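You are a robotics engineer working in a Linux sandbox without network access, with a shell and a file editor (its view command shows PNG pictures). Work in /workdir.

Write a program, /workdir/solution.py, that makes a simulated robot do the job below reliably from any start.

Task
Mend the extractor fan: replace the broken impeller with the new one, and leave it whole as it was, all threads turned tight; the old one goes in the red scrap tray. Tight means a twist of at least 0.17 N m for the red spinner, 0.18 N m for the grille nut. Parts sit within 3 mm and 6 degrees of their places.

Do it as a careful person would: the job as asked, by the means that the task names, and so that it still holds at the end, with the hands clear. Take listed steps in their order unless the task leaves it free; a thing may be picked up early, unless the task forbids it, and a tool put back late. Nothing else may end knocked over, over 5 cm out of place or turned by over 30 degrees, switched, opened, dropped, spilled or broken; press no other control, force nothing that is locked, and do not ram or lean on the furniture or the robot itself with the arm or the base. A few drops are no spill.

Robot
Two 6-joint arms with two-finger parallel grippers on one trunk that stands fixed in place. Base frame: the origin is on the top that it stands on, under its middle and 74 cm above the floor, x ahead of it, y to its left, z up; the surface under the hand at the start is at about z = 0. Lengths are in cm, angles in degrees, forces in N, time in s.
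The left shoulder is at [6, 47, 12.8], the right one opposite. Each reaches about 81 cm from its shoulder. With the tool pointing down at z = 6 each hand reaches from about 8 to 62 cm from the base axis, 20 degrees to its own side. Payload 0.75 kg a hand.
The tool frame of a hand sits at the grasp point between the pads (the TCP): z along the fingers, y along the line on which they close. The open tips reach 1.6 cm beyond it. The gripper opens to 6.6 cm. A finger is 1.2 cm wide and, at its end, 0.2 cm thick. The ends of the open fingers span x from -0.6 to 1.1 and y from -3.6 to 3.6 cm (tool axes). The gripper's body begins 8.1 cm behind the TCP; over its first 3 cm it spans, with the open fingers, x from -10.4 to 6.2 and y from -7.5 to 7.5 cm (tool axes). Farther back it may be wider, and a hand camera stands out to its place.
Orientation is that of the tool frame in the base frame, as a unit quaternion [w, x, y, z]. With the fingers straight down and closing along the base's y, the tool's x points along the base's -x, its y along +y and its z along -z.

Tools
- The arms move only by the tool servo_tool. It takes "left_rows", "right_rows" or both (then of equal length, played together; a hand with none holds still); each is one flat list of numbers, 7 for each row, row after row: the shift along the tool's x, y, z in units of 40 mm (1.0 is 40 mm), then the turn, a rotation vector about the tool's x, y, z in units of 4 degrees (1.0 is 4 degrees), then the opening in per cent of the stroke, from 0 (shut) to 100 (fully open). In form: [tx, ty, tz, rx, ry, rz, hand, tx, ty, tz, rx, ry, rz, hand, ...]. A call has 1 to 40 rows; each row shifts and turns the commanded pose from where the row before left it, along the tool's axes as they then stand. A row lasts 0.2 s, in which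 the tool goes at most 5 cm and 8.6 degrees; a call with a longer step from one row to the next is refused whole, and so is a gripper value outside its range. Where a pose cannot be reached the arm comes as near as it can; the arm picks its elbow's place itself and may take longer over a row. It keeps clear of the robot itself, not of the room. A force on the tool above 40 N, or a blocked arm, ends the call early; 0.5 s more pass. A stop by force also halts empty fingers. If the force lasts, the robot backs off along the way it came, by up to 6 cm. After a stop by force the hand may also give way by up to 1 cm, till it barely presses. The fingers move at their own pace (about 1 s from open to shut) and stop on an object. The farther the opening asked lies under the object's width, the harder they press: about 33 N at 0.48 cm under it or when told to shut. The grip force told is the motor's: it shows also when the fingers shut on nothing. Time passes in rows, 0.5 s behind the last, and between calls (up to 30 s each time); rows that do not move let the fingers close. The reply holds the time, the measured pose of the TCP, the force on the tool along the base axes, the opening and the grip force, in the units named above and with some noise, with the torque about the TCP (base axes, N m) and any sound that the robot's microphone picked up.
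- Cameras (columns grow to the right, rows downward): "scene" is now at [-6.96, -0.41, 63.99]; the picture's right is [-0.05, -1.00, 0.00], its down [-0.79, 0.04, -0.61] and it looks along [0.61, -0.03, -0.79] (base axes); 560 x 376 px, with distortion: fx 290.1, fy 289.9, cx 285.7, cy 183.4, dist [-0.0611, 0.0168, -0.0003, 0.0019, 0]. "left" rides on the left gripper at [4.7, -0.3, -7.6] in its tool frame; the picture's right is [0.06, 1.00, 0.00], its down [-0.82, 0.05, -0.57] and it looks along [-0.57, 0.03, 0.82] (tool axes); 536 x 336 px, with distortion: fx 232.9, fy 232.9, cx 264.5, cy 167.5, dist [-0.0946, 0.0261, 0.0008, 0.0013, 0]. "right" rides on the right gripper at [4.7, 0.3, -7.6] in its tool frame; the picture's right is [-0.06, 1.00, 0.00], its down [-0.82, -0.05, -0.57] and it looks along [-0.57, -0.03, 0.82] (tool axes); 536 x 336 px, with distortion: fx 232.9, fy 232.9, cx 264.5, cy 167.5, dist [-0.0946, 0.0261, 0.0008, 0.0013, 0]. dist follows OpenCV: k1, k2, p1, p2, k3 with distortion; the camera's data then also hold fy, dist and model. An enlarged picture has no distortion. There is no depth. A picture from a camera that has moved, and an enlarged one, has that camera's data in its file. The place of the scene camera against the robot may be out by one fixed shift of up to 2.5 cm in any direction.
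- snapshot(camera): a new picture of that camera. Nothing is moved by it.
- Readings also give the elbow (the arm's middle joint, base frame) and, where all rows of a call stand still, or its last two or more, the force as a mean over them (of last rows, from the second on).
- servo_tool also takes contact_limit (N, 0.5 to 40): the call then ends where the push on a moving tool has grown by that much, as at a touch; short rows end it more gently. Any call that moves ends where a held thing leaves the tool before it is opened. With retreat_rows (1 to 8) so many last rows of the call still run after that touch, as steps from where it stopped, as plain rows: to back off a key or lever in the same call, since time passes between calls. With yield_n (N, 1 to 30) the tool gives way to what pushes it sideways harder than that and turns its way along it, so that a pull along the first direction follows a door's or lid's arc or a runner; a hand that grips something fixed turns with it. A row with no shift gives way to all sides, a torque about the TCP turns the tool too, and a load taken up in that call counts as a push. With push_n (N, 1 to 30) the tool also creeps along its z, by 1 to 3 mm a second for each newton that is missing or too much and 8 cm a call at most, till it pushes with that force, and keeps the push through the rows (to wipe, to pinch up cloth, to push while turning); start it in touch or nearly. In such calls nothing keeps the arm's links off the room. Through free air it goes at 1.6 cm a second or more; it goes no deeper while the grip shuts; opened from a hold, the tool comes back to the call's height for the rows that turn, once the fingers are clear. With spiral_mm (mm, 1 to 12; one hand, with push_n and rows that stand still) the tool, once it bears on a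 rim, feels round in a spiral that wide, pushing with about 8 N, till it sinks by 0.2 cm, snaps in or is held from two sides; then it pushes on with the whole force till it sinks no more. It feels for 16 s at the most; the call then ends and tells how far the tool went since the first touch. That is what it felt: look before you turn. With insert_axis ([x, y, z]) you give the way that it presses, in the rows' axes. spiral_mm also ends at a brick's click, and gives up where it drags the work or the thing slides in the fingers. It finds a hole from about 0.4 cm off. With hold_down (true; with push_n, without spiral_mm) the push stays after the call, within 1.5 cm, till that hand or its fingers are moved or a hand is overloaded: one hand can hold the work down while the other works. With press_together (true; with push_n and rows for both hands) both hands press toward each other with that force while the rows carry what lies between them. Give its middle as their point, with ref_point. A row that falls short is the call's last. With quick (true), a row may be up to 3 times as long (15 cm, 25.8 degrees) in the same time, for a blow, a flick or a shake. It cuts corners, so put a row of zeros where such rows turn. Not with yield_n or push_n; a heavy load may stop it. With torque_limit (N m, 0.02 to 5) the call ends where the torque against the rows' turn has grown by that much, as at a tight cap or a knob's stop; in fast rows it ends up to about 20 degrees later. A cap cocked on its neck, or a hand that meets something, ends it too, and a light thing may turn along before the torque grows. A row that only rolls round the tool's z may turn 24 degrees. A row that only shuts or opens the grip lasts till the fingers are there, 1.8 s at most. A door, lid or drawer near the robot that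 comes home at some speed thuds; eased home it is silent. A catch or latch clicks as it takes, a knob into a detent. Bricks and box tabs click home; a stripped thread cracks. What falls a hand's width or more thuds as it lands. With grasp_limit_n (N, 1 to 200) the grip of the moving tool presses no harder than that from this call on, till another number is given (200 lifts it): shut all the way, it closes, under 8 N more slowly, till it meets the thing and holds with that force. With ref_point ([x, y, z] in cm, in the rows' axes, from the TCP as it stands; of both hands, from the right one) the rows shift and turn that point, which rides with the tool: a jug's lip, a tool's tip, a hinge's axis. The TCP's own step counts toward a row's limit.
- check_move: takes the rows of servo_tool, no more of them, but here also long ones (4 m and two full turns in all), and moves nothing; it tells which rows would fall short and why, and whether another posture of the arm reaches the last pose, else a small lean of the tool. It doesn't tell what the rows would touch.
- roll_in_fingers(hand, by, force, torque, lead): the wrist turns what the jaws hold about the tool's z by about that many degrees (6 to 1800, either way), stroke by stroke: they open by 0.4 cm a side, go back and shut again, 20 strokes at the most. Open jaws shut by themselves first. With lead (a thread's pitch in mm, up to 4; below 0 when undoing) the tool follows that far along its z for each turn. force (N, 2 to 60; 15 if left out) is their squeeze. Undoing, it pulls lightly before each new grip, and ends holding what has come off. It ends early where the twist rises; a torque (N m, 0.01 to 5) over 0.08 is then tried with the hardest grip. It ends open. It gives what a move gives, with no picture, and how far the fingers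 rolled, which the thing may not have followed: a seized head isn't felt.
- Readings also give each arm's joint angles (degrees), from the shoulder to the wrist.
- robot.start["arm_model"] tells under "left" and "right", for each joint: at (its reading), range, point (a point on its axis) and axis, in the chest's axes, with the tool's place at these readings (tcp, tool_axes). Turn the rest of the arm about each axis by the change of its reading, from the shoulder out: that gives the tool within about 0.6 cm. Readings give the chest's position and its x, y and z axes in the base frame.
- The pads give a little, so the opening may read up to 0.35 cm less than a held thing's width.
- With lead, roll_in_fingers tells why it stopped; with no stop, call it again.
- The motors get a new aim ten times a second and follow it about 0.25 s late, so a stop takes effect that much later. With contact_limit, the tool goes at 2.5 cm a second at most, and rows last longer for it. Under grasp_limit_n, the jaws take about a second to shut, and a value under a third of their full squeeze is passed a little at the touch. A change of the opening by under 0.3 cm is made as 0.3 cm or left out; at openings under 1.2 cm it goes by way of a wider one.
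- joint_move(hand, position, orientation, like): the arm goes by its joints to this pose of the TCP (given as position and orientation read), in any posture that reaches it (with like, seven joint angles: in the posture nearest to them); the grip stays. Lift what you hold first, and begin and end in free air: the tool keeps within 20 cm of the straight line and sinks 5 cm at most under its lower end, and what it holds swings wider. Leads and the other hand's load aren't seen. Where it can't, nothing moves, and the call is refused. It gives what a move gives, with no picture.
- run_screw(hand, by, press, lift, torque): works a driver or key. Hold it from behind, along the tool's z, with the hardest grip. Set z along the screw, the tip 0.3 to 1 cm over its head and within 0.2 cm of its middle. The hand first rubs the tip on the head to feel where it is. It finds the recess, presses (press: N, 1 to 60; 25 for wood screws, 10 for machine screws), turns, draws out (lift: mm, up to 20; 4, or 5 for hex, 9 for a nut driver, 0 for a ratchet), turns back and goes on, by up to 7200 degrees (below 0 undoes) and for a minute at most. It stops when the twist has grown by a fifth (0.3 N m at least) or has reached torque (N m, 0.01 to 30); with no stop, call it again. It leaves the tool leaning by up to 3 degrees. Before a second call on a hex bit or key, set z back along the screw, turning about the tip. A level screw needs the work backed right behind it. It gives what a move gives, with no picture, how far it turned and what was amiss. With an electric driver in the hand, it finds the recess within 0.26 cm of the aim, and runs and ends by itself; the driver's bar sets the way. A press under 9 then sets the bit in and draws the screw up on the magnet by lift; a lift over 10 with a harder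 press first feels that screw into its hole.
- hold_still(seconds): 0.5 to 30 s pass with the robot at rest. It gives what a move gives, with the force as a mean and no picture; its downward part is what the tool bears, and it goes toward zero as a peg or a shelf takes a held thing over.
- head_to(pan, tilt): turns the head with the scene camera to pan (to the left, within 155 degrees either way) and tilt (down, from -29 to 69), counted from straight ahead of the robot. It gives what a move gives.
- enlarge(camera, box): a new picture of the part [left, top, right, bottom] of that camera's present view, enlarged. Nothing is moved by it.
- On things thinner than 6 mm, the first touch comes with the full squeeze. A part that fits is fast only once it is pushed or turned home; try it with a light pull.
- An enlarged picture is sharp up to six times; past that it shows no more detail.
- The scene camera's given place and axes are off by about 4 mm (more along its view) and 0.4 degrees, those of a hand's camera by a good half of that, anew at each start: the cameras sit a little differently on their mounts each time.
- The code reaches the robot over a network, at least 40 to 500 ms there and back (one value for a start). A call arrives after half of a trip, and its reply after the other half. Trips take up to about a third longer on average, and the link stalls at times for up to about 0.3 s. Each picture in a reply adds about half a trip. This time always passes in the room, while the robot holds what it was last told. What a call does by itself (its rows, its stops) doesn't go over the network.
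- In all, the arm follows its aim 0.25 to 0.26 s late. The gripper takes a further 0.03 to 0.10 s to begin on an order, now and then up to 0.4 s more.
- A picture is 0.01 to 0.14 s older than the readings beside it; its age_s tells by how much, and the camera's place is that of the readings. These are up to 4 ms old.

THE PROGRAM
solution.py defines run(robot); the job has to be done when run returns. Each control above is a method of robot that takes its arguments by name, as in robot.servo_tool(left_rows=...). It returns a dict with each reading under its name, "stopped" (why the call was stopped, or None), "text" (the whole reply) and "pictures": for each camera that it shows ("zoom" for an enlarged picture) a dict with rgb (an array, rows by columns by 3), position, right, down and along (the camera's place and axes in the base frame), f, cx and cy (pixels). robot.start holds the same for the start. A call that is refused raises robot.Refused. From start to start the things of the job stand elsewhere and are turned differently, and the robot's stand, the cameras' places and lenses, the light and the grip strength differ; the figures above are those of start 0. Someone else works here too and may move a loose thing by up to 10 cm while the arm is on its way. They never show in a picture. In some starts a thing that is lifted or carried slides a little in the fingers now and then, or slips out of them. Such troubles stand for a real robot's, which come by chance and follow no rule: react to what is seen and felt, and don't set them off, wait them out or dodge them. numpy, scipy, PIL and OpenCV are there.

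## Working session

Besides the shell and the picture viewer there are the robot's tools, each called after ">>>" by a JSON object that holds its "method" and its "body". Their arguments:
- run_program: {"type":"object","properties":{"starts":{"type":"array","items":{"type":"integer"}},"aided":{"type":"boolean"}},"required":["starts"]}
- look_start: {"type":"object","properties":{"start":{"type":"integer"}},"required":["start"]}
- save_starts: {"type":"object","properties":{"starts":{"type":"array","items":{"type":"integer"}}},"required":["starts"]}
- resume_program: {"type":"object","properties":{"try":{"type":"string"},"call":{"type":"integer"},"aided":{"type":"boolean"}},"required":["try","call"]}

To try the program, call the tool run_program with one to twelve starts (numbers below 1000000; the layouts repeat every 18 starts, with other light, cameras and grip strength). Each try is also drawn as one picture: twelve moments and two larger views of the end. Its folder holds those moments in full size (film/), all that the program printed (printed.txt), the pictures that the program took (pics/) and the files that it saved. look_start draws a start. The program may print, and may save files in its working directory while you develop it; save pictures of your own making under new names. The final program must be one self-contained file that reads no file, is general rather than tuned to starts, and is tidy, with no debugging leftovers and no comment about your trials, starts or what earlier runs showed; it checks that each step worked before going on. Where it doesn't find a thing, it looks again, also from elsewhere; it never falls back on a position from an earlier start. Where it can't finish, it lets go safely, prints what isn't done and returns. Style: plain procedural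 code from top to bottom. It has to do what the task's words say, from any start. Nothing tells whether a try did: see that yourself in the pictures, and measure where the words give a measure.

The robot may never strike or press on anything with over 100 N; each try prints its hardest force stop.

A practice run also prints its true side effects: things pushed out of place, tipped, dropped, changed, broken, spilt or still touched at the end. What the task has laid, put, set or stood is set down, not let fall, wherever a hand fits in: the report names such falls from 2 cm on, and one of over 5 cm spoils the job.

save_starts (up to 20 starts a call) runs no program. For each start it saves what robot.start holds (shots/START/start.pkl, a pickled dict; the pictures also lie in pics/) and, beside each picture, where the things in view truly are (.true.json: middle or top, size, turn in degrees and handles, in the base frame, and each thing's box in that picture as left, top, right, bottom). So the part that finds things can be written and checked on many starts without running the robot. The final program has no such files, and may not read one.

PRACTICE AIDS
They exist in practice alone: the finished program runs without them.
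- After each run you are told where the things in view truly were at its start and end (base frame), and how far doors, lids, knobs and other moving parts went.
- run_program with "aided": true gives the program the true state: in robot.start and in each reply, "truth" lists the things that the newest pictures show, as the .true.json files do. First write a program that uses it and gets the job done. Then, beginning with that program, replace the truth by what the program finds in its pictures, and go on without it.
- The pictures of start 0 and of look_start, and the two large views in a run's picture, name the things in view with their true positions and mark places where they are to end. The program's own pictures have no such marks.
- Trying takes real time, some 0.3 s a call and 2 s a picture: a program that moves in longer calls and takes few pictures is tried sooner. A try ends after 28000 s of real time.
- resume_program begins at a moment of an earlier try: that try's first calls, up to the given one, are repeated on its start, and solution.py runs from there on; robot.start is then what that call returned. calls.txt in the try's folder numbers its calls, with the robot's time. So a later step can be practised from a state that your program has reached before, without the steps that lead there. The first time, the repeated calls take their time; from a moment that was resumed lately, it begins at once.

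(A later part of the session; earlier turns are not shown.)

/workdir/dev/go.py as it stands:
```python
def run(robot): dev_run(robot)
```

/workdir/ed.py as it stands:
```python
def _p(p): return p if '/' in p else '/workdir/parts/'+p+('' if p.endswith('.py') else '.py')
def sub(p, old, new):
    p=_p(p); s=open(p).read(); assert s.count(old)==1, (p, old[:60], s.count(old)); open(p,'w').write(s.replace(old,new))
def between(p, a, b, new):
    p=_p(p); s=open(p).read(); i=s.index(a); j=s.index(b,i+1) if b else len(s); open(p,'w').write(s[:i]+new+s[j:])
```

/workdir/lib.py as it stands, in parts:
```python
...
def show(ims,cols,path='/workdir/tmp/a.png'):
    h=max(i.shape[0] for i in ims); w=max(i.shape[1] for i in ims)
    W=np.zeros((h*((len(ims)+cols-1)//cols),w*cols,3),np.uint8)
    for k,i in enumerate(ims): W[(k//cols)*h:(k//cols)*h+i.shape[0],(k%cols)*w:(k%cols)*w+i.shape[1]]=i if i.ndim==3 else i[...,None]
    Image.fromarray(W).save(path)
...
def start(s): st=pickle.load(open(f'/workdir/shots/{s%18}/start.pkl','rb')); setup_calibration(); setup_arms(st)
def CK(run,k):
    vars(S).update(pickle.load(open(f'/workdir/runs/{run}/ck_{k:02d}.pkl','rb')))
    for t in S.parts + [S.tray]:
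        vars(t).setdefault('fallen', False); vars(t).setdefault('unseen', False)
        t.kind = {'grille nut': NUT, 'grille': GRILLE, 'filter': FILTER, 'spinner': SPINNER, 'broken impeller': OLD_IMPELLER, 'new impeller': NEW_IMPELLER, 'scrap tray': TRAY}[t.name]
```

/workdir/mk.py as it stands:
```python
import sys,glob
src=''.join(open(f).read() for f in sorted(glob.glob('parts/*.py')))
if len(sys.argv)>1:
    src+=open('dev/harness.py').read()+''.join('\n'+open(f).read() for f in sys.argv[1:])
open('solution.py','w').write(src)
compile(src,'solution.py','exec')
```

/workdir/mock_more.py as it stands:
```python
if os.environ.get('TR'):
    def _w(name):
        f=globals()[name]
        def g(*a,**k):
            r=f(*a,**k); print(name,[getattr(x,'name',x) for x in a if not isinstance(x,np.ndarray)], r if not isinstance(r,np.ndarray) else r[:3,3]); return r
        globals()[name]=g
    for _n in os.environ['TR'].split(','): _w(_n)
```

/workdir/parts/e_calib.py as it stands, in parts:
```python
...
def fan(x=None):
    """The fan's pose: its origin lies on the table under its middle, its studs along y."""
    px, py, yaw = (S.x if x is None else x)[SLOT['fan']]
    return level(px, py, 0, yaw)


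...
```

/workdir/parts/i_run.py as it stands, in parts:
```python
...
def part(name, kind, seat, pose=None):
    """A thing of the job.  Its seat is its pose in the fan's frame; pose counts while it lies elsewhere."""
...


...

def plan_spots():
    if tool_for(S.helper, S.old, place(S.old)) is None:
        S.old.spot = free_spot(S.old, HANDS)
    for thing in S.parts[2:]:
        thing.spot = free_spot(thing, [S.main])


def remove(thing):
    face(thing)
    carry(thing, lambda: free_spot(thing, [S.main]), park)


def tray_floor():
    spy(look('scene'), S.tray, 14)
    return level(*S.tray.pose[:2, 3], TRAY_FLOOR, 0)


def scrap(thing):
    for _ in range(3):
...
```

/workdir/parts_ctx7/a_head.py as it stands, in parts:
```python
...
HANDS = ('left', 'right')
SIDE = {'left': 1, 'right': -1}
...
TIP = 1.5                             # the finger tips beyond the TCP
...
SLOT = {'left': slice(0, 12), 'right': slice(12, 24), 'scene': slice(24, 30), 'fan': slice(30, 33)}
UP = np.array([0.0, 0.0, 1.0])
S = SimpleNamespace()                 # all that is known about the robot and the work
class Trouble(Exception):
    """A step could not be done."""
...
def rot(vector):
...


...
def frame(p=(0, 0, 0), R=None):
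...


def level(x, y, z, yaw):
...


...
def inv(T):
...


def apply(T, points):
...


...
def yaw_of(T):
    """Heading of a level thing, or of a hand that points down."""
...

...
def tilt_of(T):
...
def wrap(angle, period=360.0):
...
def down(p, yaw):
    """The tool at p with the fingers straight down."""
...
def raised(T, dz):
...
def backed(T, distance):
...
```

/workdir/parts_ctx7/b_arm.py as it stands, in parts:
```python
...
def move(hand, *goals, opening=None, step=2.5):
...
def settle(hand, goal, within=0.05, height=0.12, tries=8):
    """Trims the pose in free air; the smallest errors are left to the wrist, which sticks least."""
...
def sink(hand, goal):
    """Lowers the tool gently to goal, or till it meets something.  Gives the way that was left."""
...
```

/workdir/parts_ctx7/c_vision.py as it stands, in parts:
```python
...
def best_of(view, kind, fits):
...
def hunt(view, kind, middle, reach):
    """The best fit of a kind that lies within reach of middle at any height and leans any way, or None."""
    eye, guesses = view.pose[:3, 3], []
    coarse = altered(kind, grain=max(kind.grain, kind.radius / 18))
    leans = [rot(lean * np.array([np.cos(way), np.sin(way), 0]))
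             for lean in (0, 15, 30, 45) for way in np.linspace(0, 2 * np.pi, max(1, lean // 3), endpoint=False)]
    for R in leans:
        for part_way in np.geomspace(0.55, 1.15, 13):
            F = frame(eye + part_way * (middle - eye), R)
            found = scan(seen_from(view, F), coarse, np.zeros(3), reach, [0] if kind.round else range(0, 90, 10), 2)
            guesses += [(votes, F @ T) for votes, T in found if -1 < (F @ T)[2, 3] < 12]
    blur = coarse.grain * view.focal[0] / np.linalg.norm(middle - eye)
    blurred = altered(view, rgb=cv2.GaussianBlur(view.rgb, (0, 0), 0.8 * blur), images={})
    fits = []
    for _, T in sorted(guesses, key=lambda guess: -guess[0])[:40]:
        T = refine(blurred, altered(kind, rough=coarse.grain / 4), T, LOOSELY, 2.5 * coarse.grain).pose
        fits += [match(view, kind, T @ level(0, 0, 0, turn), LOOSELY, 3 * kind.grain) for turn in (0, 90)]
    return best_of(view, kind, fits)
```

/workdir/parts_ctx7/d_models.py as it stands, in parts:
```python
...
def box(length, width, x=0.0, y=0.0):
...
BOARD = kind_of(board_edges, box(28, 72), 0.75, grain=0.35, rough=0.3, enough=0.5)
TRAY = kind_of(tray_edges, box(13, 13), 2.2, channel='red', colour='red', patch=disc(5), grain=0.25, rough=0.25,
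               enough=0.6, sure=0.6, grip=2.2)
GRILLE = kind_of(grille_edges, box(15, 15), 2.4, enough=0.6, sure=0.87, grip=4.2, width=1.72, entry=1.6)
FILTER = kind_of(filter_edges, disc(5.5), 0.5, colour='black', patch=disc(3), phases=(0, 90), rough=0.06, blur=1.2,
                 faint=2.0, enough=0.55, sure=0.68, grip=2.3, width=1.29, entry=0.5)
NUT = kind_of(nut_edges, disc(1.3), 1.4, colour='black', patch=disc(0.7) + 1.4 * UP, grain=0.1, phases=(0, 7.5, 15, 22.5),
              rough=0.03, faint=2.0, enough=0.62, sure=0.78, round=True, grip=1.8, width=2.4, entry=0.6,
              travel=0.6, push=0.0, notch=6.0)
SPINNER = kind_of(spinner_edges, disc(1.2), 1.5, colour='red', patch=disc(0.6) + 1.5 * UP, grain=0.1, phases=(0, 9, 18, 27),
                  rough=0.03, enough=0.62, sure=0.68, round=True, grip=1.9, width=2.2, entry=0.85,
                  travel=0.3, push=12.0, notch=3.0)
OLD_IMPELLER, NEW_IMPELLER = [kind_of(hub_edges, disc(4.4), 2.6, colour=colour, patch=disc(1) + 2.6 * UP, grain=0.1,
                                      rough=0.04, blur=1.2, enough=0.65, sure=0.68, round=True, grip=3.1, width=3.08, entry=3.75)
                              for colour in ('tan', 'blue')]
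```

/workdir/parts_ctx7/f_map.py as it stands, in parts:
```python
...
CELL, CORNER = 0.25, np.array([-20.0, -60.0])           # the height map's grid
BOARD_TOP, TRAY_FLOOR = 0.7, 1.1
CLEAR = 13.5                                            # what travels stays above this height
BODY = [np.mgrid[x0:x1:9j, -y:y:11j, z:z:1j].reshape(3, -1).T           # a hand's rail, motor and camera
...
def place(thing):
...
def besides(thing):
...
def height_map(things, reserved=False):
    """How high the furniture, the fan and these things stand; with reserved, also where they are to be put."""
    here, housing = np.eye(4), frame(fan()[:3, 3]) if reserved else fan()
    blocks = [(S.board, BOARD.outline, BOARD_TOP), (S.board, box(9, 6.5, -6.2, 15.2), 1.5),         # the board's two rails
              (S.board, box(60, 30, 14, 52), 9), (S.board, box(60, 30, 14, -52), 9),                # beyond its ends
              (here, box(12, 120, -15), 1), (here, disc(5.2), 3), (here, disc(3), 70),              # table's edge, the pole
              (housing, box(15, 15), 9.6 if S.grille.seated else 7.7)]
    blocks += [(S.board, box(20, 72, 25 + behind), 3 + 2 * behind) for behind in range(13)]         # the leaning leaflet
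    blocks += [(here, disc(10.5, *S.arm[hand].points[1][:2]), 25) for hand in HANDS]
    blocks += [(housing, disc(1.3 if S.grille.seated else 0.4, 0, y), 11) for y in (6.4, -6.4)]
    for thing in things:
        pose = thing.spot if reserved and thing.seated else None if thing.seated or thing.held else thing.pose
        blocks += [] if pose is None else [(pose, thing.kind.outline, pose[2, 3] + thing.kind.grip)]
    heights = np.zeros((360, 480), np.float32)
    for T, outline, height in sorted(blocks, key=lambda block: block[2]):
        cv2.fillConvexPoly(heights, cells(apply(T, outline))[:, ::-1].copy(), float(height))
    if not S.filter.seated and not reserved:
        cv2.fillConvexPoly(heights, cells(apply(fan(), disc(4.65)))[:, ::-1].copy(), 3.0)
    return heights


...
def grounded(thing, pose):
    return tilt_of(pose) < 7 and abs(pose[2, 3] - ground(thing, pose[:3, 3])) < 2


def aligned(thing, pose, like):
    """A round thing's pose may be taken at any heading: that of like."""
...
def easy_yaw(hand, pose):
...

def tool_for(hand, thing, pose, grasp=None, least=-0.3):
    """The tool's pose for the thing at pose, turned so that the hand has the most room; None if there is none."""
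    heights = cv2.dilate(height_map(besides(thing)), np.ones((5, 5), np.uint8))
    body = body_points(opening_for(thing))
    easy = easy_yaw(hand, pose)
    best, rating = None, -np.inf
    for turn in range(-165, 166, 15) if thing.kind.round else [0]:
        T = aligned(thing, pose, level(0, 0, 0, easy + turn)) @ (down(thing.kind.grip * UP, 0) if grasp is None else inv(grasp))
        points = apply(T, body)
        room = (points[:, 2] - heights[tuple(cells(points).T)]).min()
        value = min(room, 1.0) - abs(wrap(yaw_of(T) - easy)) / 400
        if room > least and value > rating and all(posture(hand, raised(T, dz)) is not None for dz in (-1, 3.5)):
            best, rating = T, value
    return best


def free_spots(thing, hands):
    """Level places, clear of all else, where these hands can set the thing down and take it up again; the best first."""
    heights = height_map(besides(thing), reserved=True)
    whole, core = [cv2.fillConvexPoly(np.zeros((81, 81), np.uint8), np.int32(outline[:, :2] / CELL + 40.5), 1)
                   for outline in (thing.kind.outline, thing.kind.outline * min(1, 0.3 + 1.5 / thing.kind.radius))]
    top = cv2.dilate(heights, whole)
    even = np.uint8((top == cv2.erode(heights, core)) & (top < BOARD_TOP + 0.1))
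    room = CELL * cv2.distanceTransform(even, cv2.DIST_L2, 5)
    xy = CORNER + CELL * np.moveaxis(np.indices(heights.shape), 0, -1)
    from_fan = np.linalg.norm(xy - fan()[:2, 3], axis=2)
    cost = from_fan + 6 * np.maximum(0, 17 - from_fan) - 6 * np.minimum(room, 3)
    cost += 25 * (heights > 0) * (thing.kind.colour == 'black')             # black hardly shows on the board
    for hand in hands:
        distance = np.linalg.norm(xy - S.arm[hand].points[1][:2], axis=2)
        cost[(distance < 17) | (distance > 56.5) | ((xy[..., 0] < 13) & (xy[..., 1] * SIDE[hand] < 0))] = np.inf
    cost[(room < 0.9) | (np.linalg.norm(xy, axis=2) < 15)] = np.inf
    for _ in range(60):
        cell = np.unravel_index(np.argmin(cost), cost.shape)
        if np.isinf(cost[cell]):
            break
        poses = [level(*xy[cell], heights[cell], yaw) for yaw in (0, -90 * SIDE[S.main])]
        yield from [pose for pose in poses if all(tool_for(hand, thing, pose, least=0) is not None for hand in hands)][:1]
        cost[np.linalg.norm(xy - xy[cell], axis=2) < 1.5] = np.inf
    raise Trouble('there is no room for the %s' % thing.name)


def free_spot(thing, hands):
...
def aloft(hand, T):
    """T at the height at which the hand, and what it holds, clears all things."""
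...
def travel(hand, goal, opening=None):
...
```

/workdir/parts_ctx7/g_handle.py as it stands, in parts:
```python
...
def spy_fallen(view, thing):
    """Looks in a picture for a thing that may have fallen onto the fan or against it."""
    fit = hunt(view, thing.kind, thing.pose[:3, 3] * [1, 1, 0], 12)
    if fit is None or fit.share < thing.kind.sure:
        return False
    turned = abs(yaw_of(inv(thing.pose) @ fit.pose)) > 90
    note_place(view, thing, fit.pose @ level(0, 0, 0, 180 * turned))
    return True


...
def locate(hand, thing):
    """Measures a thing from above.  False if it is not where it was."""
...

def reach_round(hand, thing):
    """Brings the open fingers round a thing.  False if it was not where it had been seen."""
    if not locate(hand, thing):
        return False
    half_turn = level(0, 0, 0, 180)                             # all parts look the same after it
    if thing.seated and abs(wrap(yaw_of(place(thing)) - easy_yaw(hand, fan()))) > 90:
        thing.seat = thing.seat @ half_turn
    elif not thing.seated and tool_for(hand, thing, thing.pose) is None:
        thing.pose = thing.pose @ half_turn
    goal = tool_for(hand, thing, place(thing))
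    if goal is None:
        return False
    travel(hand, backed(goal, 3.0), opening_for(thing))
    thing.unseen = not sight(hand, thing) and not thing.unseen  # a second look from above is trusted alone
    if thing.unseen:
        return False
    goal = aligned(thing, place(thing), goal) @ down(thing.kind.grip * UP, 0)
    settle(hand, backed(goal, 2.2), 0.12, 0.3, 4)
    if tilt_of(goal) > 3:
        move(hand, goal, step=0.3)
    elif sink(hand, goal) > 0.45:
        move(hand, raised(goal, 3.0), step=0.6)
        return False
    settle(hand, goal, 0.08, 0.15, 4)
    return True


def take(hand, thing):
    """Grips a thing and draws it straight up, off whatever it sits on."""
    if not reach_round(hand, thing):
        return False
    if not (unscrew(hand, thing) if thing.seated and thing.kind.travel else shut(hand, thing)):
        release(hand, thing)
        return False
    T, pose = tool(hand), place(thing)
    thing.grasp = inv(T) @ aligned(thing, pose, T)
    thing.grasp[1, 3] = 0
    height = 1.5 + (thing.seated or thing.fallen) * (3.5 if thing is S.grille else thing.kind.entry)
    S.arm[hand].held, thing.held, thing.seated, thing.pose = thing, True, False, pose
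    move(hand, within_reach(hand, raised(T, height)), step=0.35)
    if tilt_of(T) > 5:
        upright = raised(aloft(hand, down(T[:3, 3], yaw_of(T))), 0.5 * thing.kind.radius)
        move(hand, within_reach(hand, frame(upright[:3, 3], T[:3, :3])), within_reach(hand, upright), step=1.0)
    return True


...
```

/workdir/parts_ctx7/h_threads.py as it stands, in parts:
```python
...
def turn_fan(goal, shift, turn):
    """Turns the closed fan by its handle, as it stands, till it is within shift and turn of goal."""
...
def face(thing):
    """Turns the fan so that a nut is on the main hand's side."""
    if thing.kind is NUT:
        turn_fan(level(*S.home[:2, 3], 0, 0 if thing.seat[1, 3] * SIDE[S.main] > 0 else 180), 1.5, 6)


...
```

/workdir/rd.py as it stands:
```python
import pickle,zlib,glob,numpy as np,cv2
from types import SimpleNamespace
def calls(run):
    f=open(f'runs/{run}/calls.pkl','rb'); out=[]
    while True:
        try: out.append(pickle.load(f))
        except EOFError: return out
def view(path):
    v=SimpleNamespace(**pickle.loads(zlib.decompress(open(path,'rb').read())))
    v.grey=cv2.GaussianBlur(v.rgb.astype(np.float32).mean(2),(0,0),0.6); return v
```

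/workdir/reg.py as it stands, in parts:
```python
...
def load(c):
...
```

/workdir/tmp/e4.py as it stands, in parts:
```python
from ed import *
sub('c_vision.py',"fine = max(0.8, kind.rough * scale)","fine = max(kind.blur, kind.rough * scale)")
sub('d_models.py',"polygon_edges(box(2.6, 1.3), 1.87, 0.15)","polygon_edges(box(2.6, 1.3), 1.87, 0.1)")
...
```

```bash
cd /workdir; cat > tmp/e2.py <<'EOF'
from ed import *
sub('g_handle', '''    if tilt_of(goal) > 3:
        move(hand, goal, step=0.3)
    elif sink(hand, goal) > 0.45:
        move(hand, raised(goal, 3.0), step=0.6)
        return False
    settle(hand, goal, 0.08, 0.15, 4)
    return True
''', '''    if tilt_of(goal) > 3:
        move(hand, goal, step=0.3)
        left = 0.0
    else:
        left = max(0.0, sink(hand, goal))
    if left > 0.45:
        move(hand, raised(goal, 3.0), step=0.6)
        return False
    settle(hand, raised(goal, left), 0.08, 0.15, 4)
    return True
''')
EOF
python3 -c "import sys; sys.path.insert(0,'.'); exec(open('tmp/e2.py').read())"
cat mock.py | head -120; ls runs | tr '\n' ' '
```

```text
"""offline kinematic mock: python3 mock.py 0 1 2 ..."""
import sys, json, traceback, glob, pickle
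exec(''.join(open(f).read() for f in sorted(glob.glob('/workdir/parts/*.py'))))
np.set_printoptions(suppress=True, linewidth=200, precision=1)
NS = SimpleNamespace
class Refused(Exception): pass
def stack():
    f = sys._getframe(3); out = []
    while f and f.f_code.co_name not in ('one', 'run'): out.append(f.f_code.co_name); f = f.f_back
    return '<'.join(o for o in out if o not in ('follow', 'move', 'play'))
HULL = np.vstack([np.mgrid[x0:x1:5j, -y:y:7j, z0:z1:3j].reshape(3, -1).T for x0, x1, y, z0, z1 in ((-3, 3, 7.5, -11, -8), (-10.4, -3, 2.3, -13, -8), (3, 6.2, 2.3, -10, -6.8), (-3.5, 3.5, 3.5, -22, -11))])
class Mock:
    Refused = Refused
    def __init__(s, st): s.start = st; s.t = 0; s.n = 0; s.worst = {}; s.tq = 0; s.wound = 0
    def init(s):
        s.q = {h: S.arm[h].q.copy() for h in HANDS}; s.c = {h: S.arm[h].q.copy() for h in HANDS}; s.g = {h: 6.6 for h in HANDS}
    def low(s, key, v, at=''):
        if v < s.worst.get(key, (99,))[0]: s.worst[key] = (round(float(v), 1), stack() + str(at))
    def reply(s, stopped=None):
        r = dict(stopped=stopped, text='', clock=s.t)
        for h in HANDS:
            T = forward(h, s.q[h])[0]; x, y, z, w = Rotation.from_matrix(T[:3, :3]).as_quat()
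            r.update({h + '_position': T[:3, 3], h + '_orientation': [w, x, y, z], h + '_joint angles': np.insert(s.q[h], 2, 0), h + '_finger_gap': s.g[h], h + '_moment': [0, 0, s.tq], h + '_wrist_force': [0, 0, 0]})
        return r
    def head_to(s, **k): return s.reply()
    def servo_tool(s, **k):
        if not hasattr(s, 'q'): s.init()
        h = 'left' if 'left_rows' in k else 'right'; rows = np.reshape(k[h + '_rows'], (-1, 7)); s.n += 1; s.t += 0.9
        T = forward(h, s.c[h])[0]; hm = height_map(besides(None)) if hasattr(S, 'parts') and (len(rows) > 2 or 'contact_limit' in k) and np.abs(rows[:, :3]).max() > 0.02 else None
        for r in rows:
            s.t += 0.2
            if np.linalg.norm(r[:3]) * 4 > 5 or np.linalg.norm(r[3:6]) * 4 > (24 if np.abs(r[:5]).max() < 1e-4 else 8.6): raise Refused('step')
            T = T @ twist(4 * r[:6]); q = inverse(h, T, s.c[h])
            if q is None or np.any(q < S.arm[h].limits[:, 0]) or np.any(q > S.arm[h].limits[:, 1]): raise Exception('OUT OF REACH %s %s %s' % (h, T[:3, 3], q))
            s.c[h] = q; s.q[h] = np.clip(s.q[h], q - STICTION, q + STICTION)
            U = forward(h, s.q[h] + offsets(h))[0]; s.low('j5', abs(q[4]))
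            want = r[6] * 6.6 / 100
            near = [t for t in getattr(S, 'parts', []) if t is S.arm[h].held or np.linalg.norm(apply(place(t), t.kind.grip * UP) - U[:3, 3]) < 0.9]
            gripping = near and want < near[0].kind.width
            s.g[h] = near[0].kind.width if gripping else want
            s.tq = s.tq + 0.01 * abs(r[5]) * 4 if gripping else 0
            P = apply(U, HULL); s.low('pole', np.linalg.norm(P[:, :2], axis=1).min() - 2.5)
            O = apply(forward(OTHER[h], s.q[OTHER[h]] + offsets(OTHER[h]))[0], HULL); s.low('hands', np.linalg.norm(P[:, None] - O[None], axis=2).min())
            if hm is not None:
                d = P[:, 2] - hm[tuple(cells(P).T)]; s.low('body', d.min(), (h, P[d.argmin()], HULL[d.argmin()], fan()[:2, 3]))
                t = S.arm[h].held
                if t is not None and 'sink' not in stack() and 'take' not in stack() and 'settle' not in stack():
                    B = apply(U @ t.grasp, t.kind.outline); s.low('held', (B[:, 2] - hm[tuple(cells(B).T)]).min())
            if 'contact_limit' in k and hm is not None:
                t = S.arm[h].held
                if t is not None and 'set_down' in stack():
                    p = (U @ t.grasp)[:3, 3]; floor = hm[tuple(cells(p))]
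                    if p[2] < (1.1 if abs(floor - 2.9) < 0.01 else floor) + 0.08: s.c[h] = s.q[h].copy(); return s.reply('contact')
                if 'steady' in stack() and U[2, 3] < 10.75: s.c[h] = s.q[h].copy(); return s.reply('contact')
        return s.reply()
def one(n):
    st = pickle.load(open(f'/workdir/shots/{n}/start.pkl', 'rb')); vars(S).clear()
    T = json.load(open(glob.glob(f'/workdir/shots/{n}/pics/*scene.true.json')[0])); T = T if isinstance(T, list) else T.get('things', T.get('truth'))
    def g(name, z):
        o = [o for o in T if name in o['name'] and 'centre' in o][0]; return level(*o['centre'][:2], z, o['yaw'] + 90)
    G = globals(); rng = np.random.default_rng(n + int(SEED))
    def dummy(camera, *a): return NS(camera=camera, pose=frame((0, 0, 50)), hidden=None)
    def absorb_(view, fit, moved=True):
        if fit.pose[0, 3] and not S.x[30]:
            S.x[30:] = *fit.pose[:2, 3], yaw_of(fit.pose)
            for h in HANDS: S.x[SLOT[h]][:6] = rng.normal(size=6) * [1.2, .5, .5, 2, 2, 2]
    perfect = lambda pose: NS(pose=pose, share=1.0, seen=1.0)
    G.update(look=dummy, view_past=dummy, closer=lambda v, *a: v, absorb_fan=absorb_, absorb_fingers=lambda *a: 0, fit_fan=lambda *a, **k: perfect(fan()),
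             survey=lambda *a: (None, perfect(g('housing', 0))), coloured=lambda *a: True, surveyed=lambda k, z, y, **kw: g({id(BOARD): 'board', id(TRAY): 'scrap', id(NEW_IMPELLER): 'new imp'}[id(k)], z),
             spy=lambda *a, **k: True, match=lambda v, k, pose, *a: perfect(pose), refine=lambda v, k, pose, *a: perfect(pose), search=lambda v, k, mid, reach, yaws=(0,), *a, **kw: perfect(level(*mid, yaws[len(yaws) // 2])))
    G['press'] = lambda *a: True
    exec(open('/workdir/mock_more.py').read(), G)
    m = Mock(st)
    try:
        S.robot = m; setup_arms(m.start); get_ready()
        for step, thing in steps(): step(thing)
        turn_fan(S.home, .3, 2); [rest(h) for h in HANDS]; res = 'ok'
    except Exception as e: res = repr(e) + ' ' + '>'.join(f.name for f in traceback.extract_tb(e.__traceback__))
    return '%d %s calls %d t %d %s' % (n, res, m.n, m.t, ' '.join('%s=%s%s' % (k, v[0], '(%s)' % v[1] if v[0] < {'j5': 12, 'pole': 2, 'hands': 2.5, 'body': 0.7, 'held': 0.5}[k] else '') for k, v in m.worst.items()))
import os
SEED = os.environ.get('SEED', 0)
if __name__ == '__main__':
    from multiprocessing import Pool
    for r in Pool(os.cpu_count()).imap(one, [int(a) for a in sys.argv[1:]] or range(18)): print(r)
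002_start0 003_start0 003_start5 004_start1 004_start14 004_start5 005_start1 005_start14 006_start1 006_start14 007_start14 008_start14 009_start14 010_start7 011_start7 012_start7 013_start7 014_start7 015_start7 016_start7 017_start7 018_start0 018_start14 018_start5 019_start0 019_start14 019_start5 019_start7 020_start0 020_start1 020_start14 020_start7 021_start2 021_start7 022_start12 022_start2 022_start3 022_start4 022_start5 022_start6 022_start8 022_start9 023_start111 023_start112 023_start113 023_start114 023_start116 023_start117 023_start118 023_start119 023_start121 023_start123 023_start124 023_start125 024_start126 024_start127 024_start128 024_start129 024_start130 024_start131 024_start132 024_start133 024_start134 024_start135 024_start136 024_start137 
```

```bash
cd /workdir; cat mock_more.py; cat > tmp/pocket.py <<'EOF'
import sys; sys.path.insert(0,'/workdir')
from lib import *
import json
def setup(n):
    vars(S).clear(); start(n)
    T = json.load(open(glob.glob(f'/workdir/shots/{n}/pics/*scene.true.json')[0])); T = T if isinstance(T, list) else T.get('things', T.get('truth'))
    def g(name, z):
        o = [o for o in T if name in o['name'] and 'centre' in o][0]; return level(*o['centre'][:2], z, o['yaw'] + 90)
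    S.nuts = [part('grille nut', NUT, level(0, y, 9.6, 0)) for y in (6.4, -6.4)]
    S.grille = part('grille', GRILLE, level(0, 0, 7.2, 0)); S.filter = part('filter', FILTER, level(0, 0, 7.2, 90))
    S.spinner = part('spinner', SPINNER, level(0, 0, 5.5, 0)); S.old = part('broken impeller', OLD_IMPELLER, level(0, 0, 2.9, 0))
    F=g('housing',0); S.x[30:]=*F[:2,3],wrap(yaw_of(F),180); S.home=fan(); S.bench=level(*F[:2,3],0,0)
    S.tray=part('scrap tray',TRAY,None,g('scrap',.7)); S.board=g('board',0); S.new=part('new impeller',NEW_IMPELLER,S.old.seat,g('new imp',.7))
    S.parts=[S.old,S.new,S.grille,S.filter,*S.nuts,S.spinner]; S.main='left'; S.helper='right'
def picture():
    h=height_map(besides(None),reserved=True); im=np.uint8(np.clip(h**.5*70,0,255)); im=np.dstack([im]*3)
    xy = CORNER + CELL * np.moveaxis(np.indices(h.shape), 0, -1)
    for hand in HANDS: im[np.abs(np.linalg.norm(xy-S.arm[hand].points[1][:2],axis=2)-56.5)<.15]=(0,255,0)
    im[np.abs(np.linalg.norm(xy,axis=2)-15)<.15]=(255,0,0)
    return im[::-1,::-1][40:330,70:410].copy()
if __name__=='__main__':
    ims=[]
    for n in range(18):
        setup(n); o=[n,fan()[:2,3],round(yaw_of(fan())),'board',S.board[:2,3],round(yaw_of(S.board)),'direct',tool_for('right',S.old,place(S.old)) is not None, 'new by left', tool_for('left',S.new,S.new.pose) is not None]
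        try: plan_spots(); o.append(S.old.spot is not None and S.old.spot[:3,3])
        except Trouble as e: o.append(e)
        print(*o); ims.append(cv2.putText(picture(),str(n),(5,20),0,.7,(255,255,0),2))
    show(ims,5)
EOF
python3 tmp/pocket.py
```

```text
if os.environ.get('TR'):
    def _w(name):
        f=globals()[name]
        def g(*a,**k):
            r=f(*a,**k); print(name,[getattr(x,'name',x) for x in a if not isinstance(x,np.ndarray)], r if not isinstance(r,np.ndarray) else r[:3,3]); return r
        globals()[name]=g
    for _n in os.environ['TR'].split(','): _w(_n)
0 [35.6  2.5] -10 board [32.5 -1.8] 0 direct False new by left False [22.5 -7.   0.7]
1 [31.   0.3] 15 board [26.8  1.3] -1 direct False new by left False [16.5   8.25  0.7 ]
2 [33.9 12.1] -33 board [30.4 -3.1] -2 direct False new by left False [26.  -3.   0.7]
3 [27.8 15.5] 38 board [25.2 -0.3] -1 direct False new by left False [30.75 -1.25  0.7 ]
4 [35.6  6.5] -41 board [32.5 -1.8] 0 direct False new by left False [23.5 -6.5  0.7]
5 [29.9 16.2] 6 board [27.5  3.2] 0 direct False new by left False [21.75  1.25  0.7 ]
6 [29.4  8.7] -37 board [27.5  3.2] 0 direct False new by left False [21.75 -6.5   0.7 ]
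7 [26.4  9.6] -26 board [27.5  3.2] 0 direct False new by left False [20.25 -6.25  0.7 ]
8 [31.1  4.9] 12 board [27.5  3.2] 0 direct False new by left False [17.25 -4.5   0.7 ]
9 [20.4  3.3] -42 board [27.5  3.2] 0 direct False new by left False [35.25 -1.25  0.7 ]
10 [28.8  8.1] 11 board [27.5  3.2] 0 direct False new by left False [20.5  -6.75  0.7 ]
11 [29.7  4.9] 20 board [27.5  3.2] 0 direct False new by left False [17.  -5.   0.7]
12 [36.7  2.7] 8 board [32.5 -6.8] 0 direct False new by left False [22.25 -5.75  0.7 ]
13 [21.5  3.1] 44 board [26.4  2.3] 0 direct False new by left False [35.25 -1.25  0.7 ]
14 [22.5  0.6] 16 board [26.1  1.1] 0 direct False new by left False [35.5 -1.   0.7]
15 [22.2  6.5] -20 board [26.8  2.7] 1 direct False new by left False [36.   -0.75  0.7 ]
16 [30.1 17.7] -13 board [27.5  3.2] 0 direct False new by left True [28.75  0.75  0.7 ]
17 [29.1 11.6] 18 board [25.6  2.7] -2 direct False new by left False [16.75 -2.    0.7 ]
```

View /workdir/tmp/a.png

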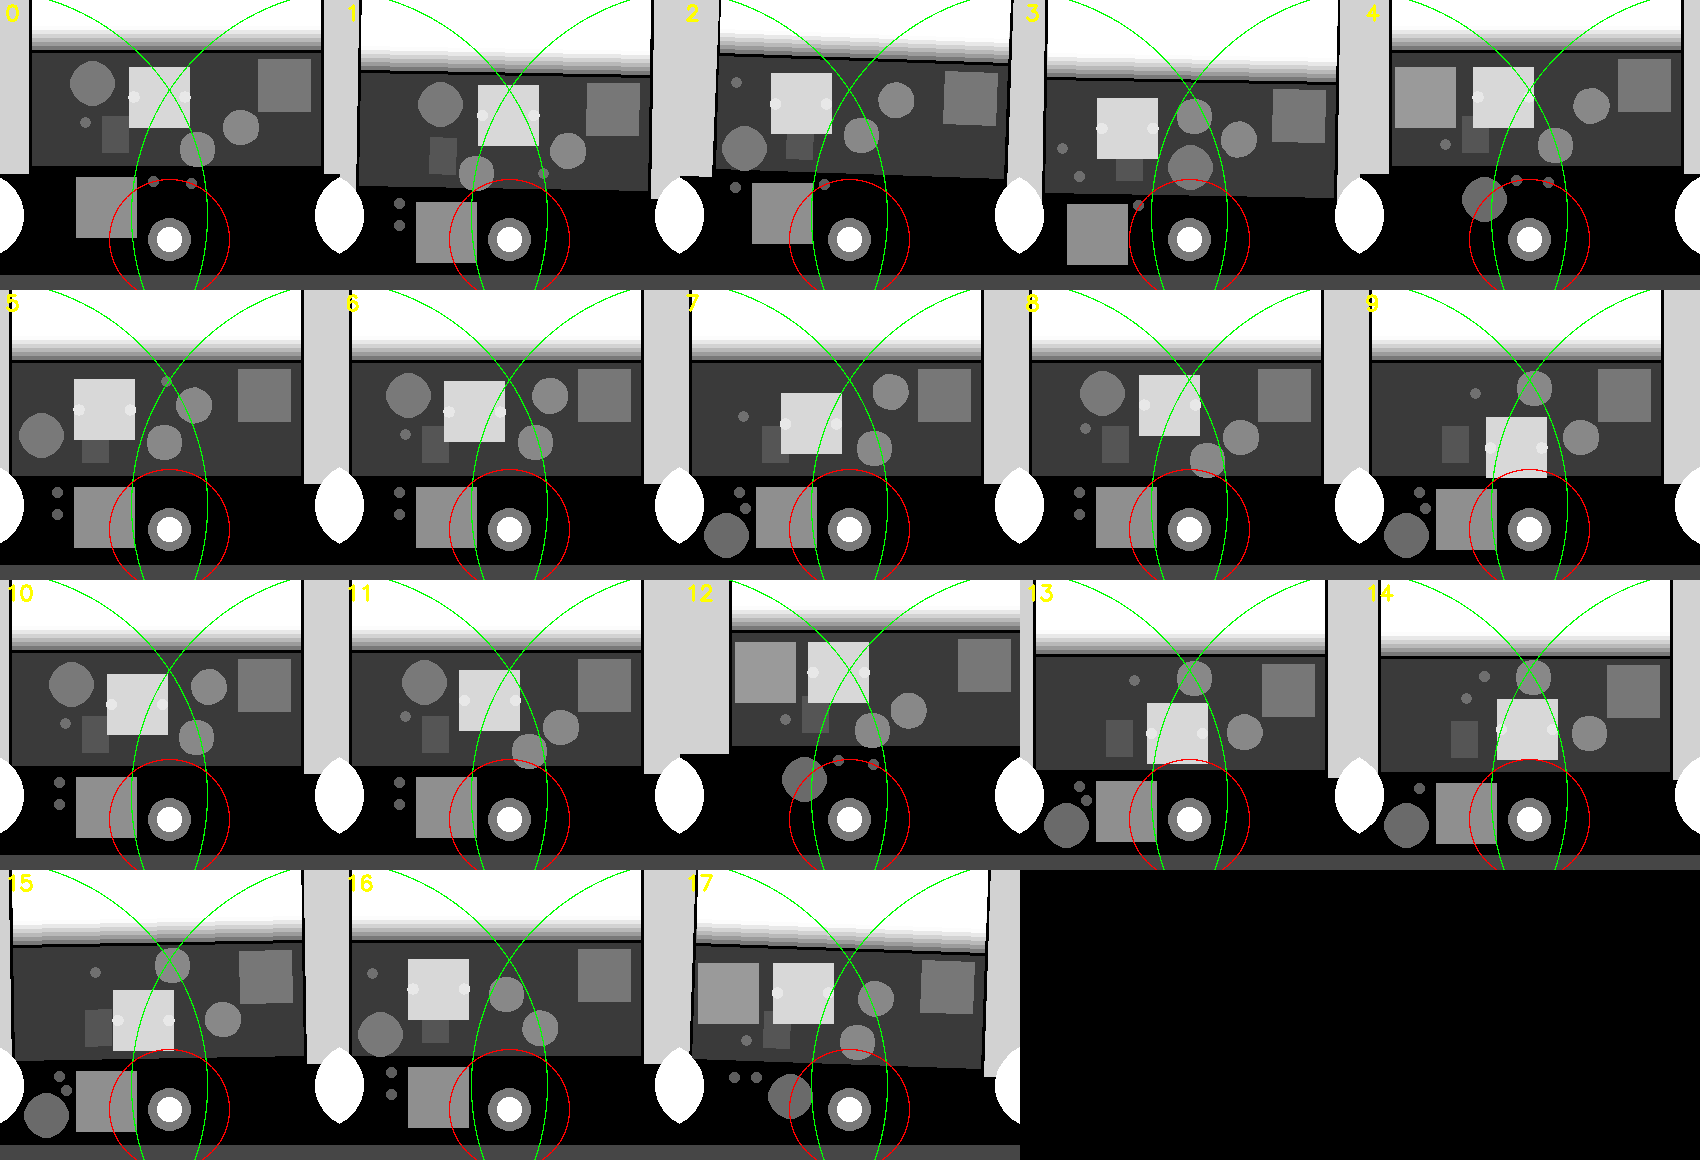

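```bash
cd /workdir; cat > tmp/e3.py <<'EOF'
from ed import *
sub('f_map', "    here, housing = np.eye(4), frame(fan()[:3, 3]) if reserved else fan()\n    blocks = [(S.board, BOARD.outline, BOARD_TOP), (S.board, box(9, 6.5, -6.2, 15.2), 1.5),         # the board's two rails\n",
 "    here, housing = np.eye(4), fan()\n    blocks = [(S.board, BOARD.outline, BOARD_TOP), (S.board, RAILS, 1.5),\n")
sub('f_map', "CLEAR = 13.5 ", "RAILS = box(9, 6.5, -6.2, 15.2)                         # where two rails lie on the board\nCLEAR = 13.5 ")
sub('f_map', "    if not S.filter.seated and not reserved:\n", "    if not S.filter.seated:\n")
sub('f_map', "    return tilt_of(pose) < 7 and abs(", "    \"\"\"Whether a thing lies flat on what is under it.  A knob's tilt hardly shows, and hardly matters.\"\"\"\n    return tilt_of(pose) < (30 if thing.kind.travel else 7) and abs(")
sub('f_map', "def tool_for(hand", '''def grasp_of(thing, lean=0):
    """The thing's pose in the tool frame; the tool may lean about the line on which the finger tips close."""
    pivot = np.array([0.25, 0, TIP - 0.3])
    return inv(down(thing.kind.grip * UP, 0) @ frame(pivot, rot([0, lean, 0])) @ frame(-pivot))


def tool_for(hand''')
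sub('f_map', "@ (down(thing.kind.grip * UP, 0) if grasp is None else inv(grasp))", "@ inv(grasp_of(thing) if grasp is None else grasp)")
between('f_map', 'def free_spots(thing', '    whole, core =', '''def spots(thing, hands, margin, reserved=True):
    """Level places, clear of all else, where these hands can set the thing down and take it up again; the best first."""
    heights = height_map(besides(thing), reserved)
''')
sub('f_map', "cost[(room < 0.9) |", "cost[(room < margin) |")
sub('f_map', "    raise Trouble('there is no room", '''

def free_spots(thing, hands):
    for margin, reserved in ((0.9, True), (0.9, False), (0.4, False)):
        yield from spots(thing, hands, margin, reserved)
    raise Trouble('there is no room''')
between('g_handle', 'def reach_round(hand', '    travel(hand, backed(goal, 3.0)', '''def choose_grip(hand, thing):
    """The tool's pose for gripping a thing, or None.  All parts look the same after a half turn;
    a loose one that lies awkwardly is taken with the hand leaning."""
    half_turn = level(0, 0, 0, 180)
    if thing.seated:
        if abs(wrap(yaw_of(place(thing)) - easy_yaw(hand, fan()))) > 90:
            thing.seat = thing.seat @ half_turn
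        return tool_for(hand, thing, place(thing))
    for lean in (0, 15, -15, 30, -30, 45, -45):
        for pose in (thing.pose, thing.pose @ half_turn):
            goal = tool_for(hand, thing, pose, grasp_of(thing, lean))
            if goal is not None:
                thing.pose = pose
                return goal
    return None


def reach_round(hand, thing):
    """Brings the open fingers round a thing.  False if it was not where it had been seen."""
    goal = choose_grip(hand, thing) if locate(hand, thing) else None
    if goal is None:
        return False
    before = place(thing)
''')
sub('g_handle', "    goal = aligned(thing, place(thing), goal) @ down(thing.kind.grip * UP, 0)\n", "    goal = aligned(thing, place(thing), before) @ inv(before) @ goal\n")
sub('g_handle', '''    if tilt_of(T) > 5:
        upright = raised(aloft(hand, down(T[:3, 3], yaw_of(T))), 0.5 * thing.kind.radius)
''', '''    if tilt_of(pose) > 5:
        upright = raised(aloft(hand, level(*pose[:3, 3], yaw_of(T)) @ inv(thing.grasp)), 0.5 * thing.kind.radius)
''')
sub('g_handle', "    if fit is None or fit.share < thing.kind.sure:\n        return False\n    turned", "    if fit is None or fit.share < thing.kind.sure:\n        return False\n    turned")
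sub('c_vision', "for turn in (0, 90)]\n    return best_of(view, kind, fits)", "for turn in (0, 90)]\n    return best_of(view, kind, [fit for fit in fits if tilt_of(fit.pose) < 52])")
sub('h_threads', "turn_fan(level(*S.home[:2, 3], 0, 0 if", "turn_fan(level(*S.bench, 0, 0 if")
between('i_run', 'def plan_spots():', 'def remove(', '''def plan_spots():
    """Chooses where the fan will stand during the work, and where its parts will lie.  If the helper
    cannot reach into the fan, there has to be room between the arms for the impellers to be handed over."""
    home = S.x[SLOT['fan']].copy()
    for shift in (0, 1.5, 3, 4.5, 0):
        S.bench = home[:2] + [0, shift * SIDE[S.main]]
        S.x[SLOT['fan']] = *S.bench, 0
        at = apply(inv(S.board), np.r_[S.bench, 0])
        clear = cv2.pointPolygonTest(np.float32(RAILS[:, :2]), tuple(at[:2]), True) < -6
        if np.linalg.norm(S.bench - S.arm[S.helper].points[1][:2]) < 54 or clear and any(True for _ in spots(S.old, HANDS, 1.75)):
            break
    S.old.spot = next(spots(S.old, HANDS, 0.4), None)
    for thing in S.parts[2:]:
        thing.spot = free_spot(thing, [S.main])
    S.x[SLOT['fan']] = home


''')
EOF
python3 -c "import sys; sys.path.insert(0,'.'); exec(open('tmp/e3.py').read())"; sed -i 's/o.append(S.old.spot is not None and S.old.spot\[:3,3\])/o.append((S.old.spot is not None and S.old.spot[:3,3], S.bench-S.home[:2,3], [m for m in (.5,1,1.5,1.75,2,2.5,3) if (S.x.__setitem__(slice(30,33),[*S.bench,0]) or next(spots(S.old,HANDS,m),None) is not None)][-1:]))/' tmp/pocket.py; python3 tmp/pocket.py | sed 's/board.*left//; s/array//g'
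```

```text
0 [35.6  2.5] -10  False (([23.25, -6.75,  0.7 ]), ([0., 3.]), [2])
1 [31.   0.3] 15  False (([16.25,  8.5 ,  0.7 ]), ([0., 0.]), [2])
2 [33.9 12.1] -33  False (([26. , -3. ,  0.7]), ([0., 0.]), [3])
3 [27.8 15.5] 38  False (([30.75, -1.25,  0.7 ]), ([0., 0.]), [3])
4 [35.6  6.5] -41  False (([23.5, -6.5,  0.7]), ([0., 0.]), [2.5])
5 [29.9 16.2] 6  False (([21.75,  1.25,  0.7 ]), ([0., 0.]), [3])
6 [29.4  8.7] -37  False (([21.75, -6.5 ,  0.7 ]), ([0., 0.]), [3])
7 [26.4  9.6] -26  False (([20.25, -6.25,  0.7 ]), ([0., 0.]), [3])
8 [31.1  4.9] 12  False (([17.5 , -3.75,  0.7 ]), ([0. , 1.5]), [1.75])
9 [20.4  3.3] -42  False (([35.25, -1.25,  0.7 ]), ([0., 0.]), [3])
10 [28.8  8.1] 11  False (([20.5 , -6.75,  0.7 ]), ([0., 0.]), [3])
11 [29.7  4.9] 20  False (([18. , -3. ,  0.7]), ([0. , 4.5]), [2])
12 [36.7  2.7] 8  False (([22.25, -5.75,  0.7 ]), ([0., 0.]), [2])
13 [21.5  3.1] 44  False (([35.25, -1.25,  0.7 ]), ([0., 0.]), [2])
14 [22.5  0.6] 16  False (([35.5, -1. ,  0.7]), ([0., 0.]), [1])
15 [22.2  6.5] -20  False (([36.  , -0.75,  0.7 ]), ([0., 0.]), [1.75])
16 [30.1 17.7] -13  True (([28.75,  0.75,  0.7 ]), ([0., 0.]), [3])
17 [29.1 11.6] 18  False (([16.75, -2.  ,  0.7 ]), ([0., 0.]), [2.5])
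```

```bash
cd /workdir; python3 - <<'EOF'
s=open('mock.py').read()
s=s.replace("        if fit.pose[0, 3] and not S.x[30]:\n","        if not S.x[0]:\n").replace("absorb_fingers=lambda *a: 0","absorb_views=lambda v: 6, absorb_fingers=lambda *a: 1")
open('mock.py','w').write(s)
EOF
OMP_NUM_THREADS=1 timeout 570 python3 mock.py 2>&1 | sed 's/held=0.[0-9]([^)]*)//' | cut -c1-260
```

```text
0 ok calls 711 t 1618 pole=3.8 hands=3.7 j5=49.9 body=3.2 
1 ok calls 671 t 1549 pole=4.1 hands=3.7 j5=41.8 body=2.7 
2 ok calls 709 t 1620 pole=4.6 hands=3.7 j5=39.9 body=0.7 
3 ok calls 710 t 1623 j5=46.3 pole=4.7 hands=3.7 body=0.8 
4 ok calls 711 t 1619 pole=3.8 hands=3.7 j5=52.1 body=3.2 
5 ok calls 711 t 1620 j5=41.3 pole=6.3 hands=3.7 body=1.5 
6 ok calls 710 t 1623 j5=41.5 pole=5.5 hands=3.7 body=3.2 
7 ok calls 708 t 1623 j5=44.4 pole=5.0 hands=3.7 body=1.6 
8 ok calls 710 t 1623 pole=5.3 hands=3.7 j5=48.2 body=3.2 
9 ok calls 674 t 1547 pole=3.9 hands=3.7 j5=41.1 body=3.2 
10 ok calls 710 t 1623 j5=44.0 pole=5.4 hands=3.7 body=2.8 
11 ok calls 711 t 1622 pole=5.6 hands=3.7 j5=44.1 body=3.2 
12 ok calls 710 t 1616 pole=3.6 hands=3.7 j5=48.4 body=2.7 
13 ok calls 675 t 1549 pole=3.7 hands=3.7 j5=40.8 body=2.7 
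14 ok calls 674 t 1543 pole=3.1 hands=3.7 j5=41.3 body=0.8 
15 ok calls 675 t 1546 pole=4.3 hands=3.7 j5=42.4 body=1.5 
16 ok calls 696 t 1589 pole=7.8 hands=3.7 j5=40.2 body=1.5 
17 ok calls 711 t 1623 j5=47.5 pole=4.7 hands=3.7 body=2.8 
```

```bash
cd /workdir; python3 mk.py dev/go.py
```

```text
(no output)
```

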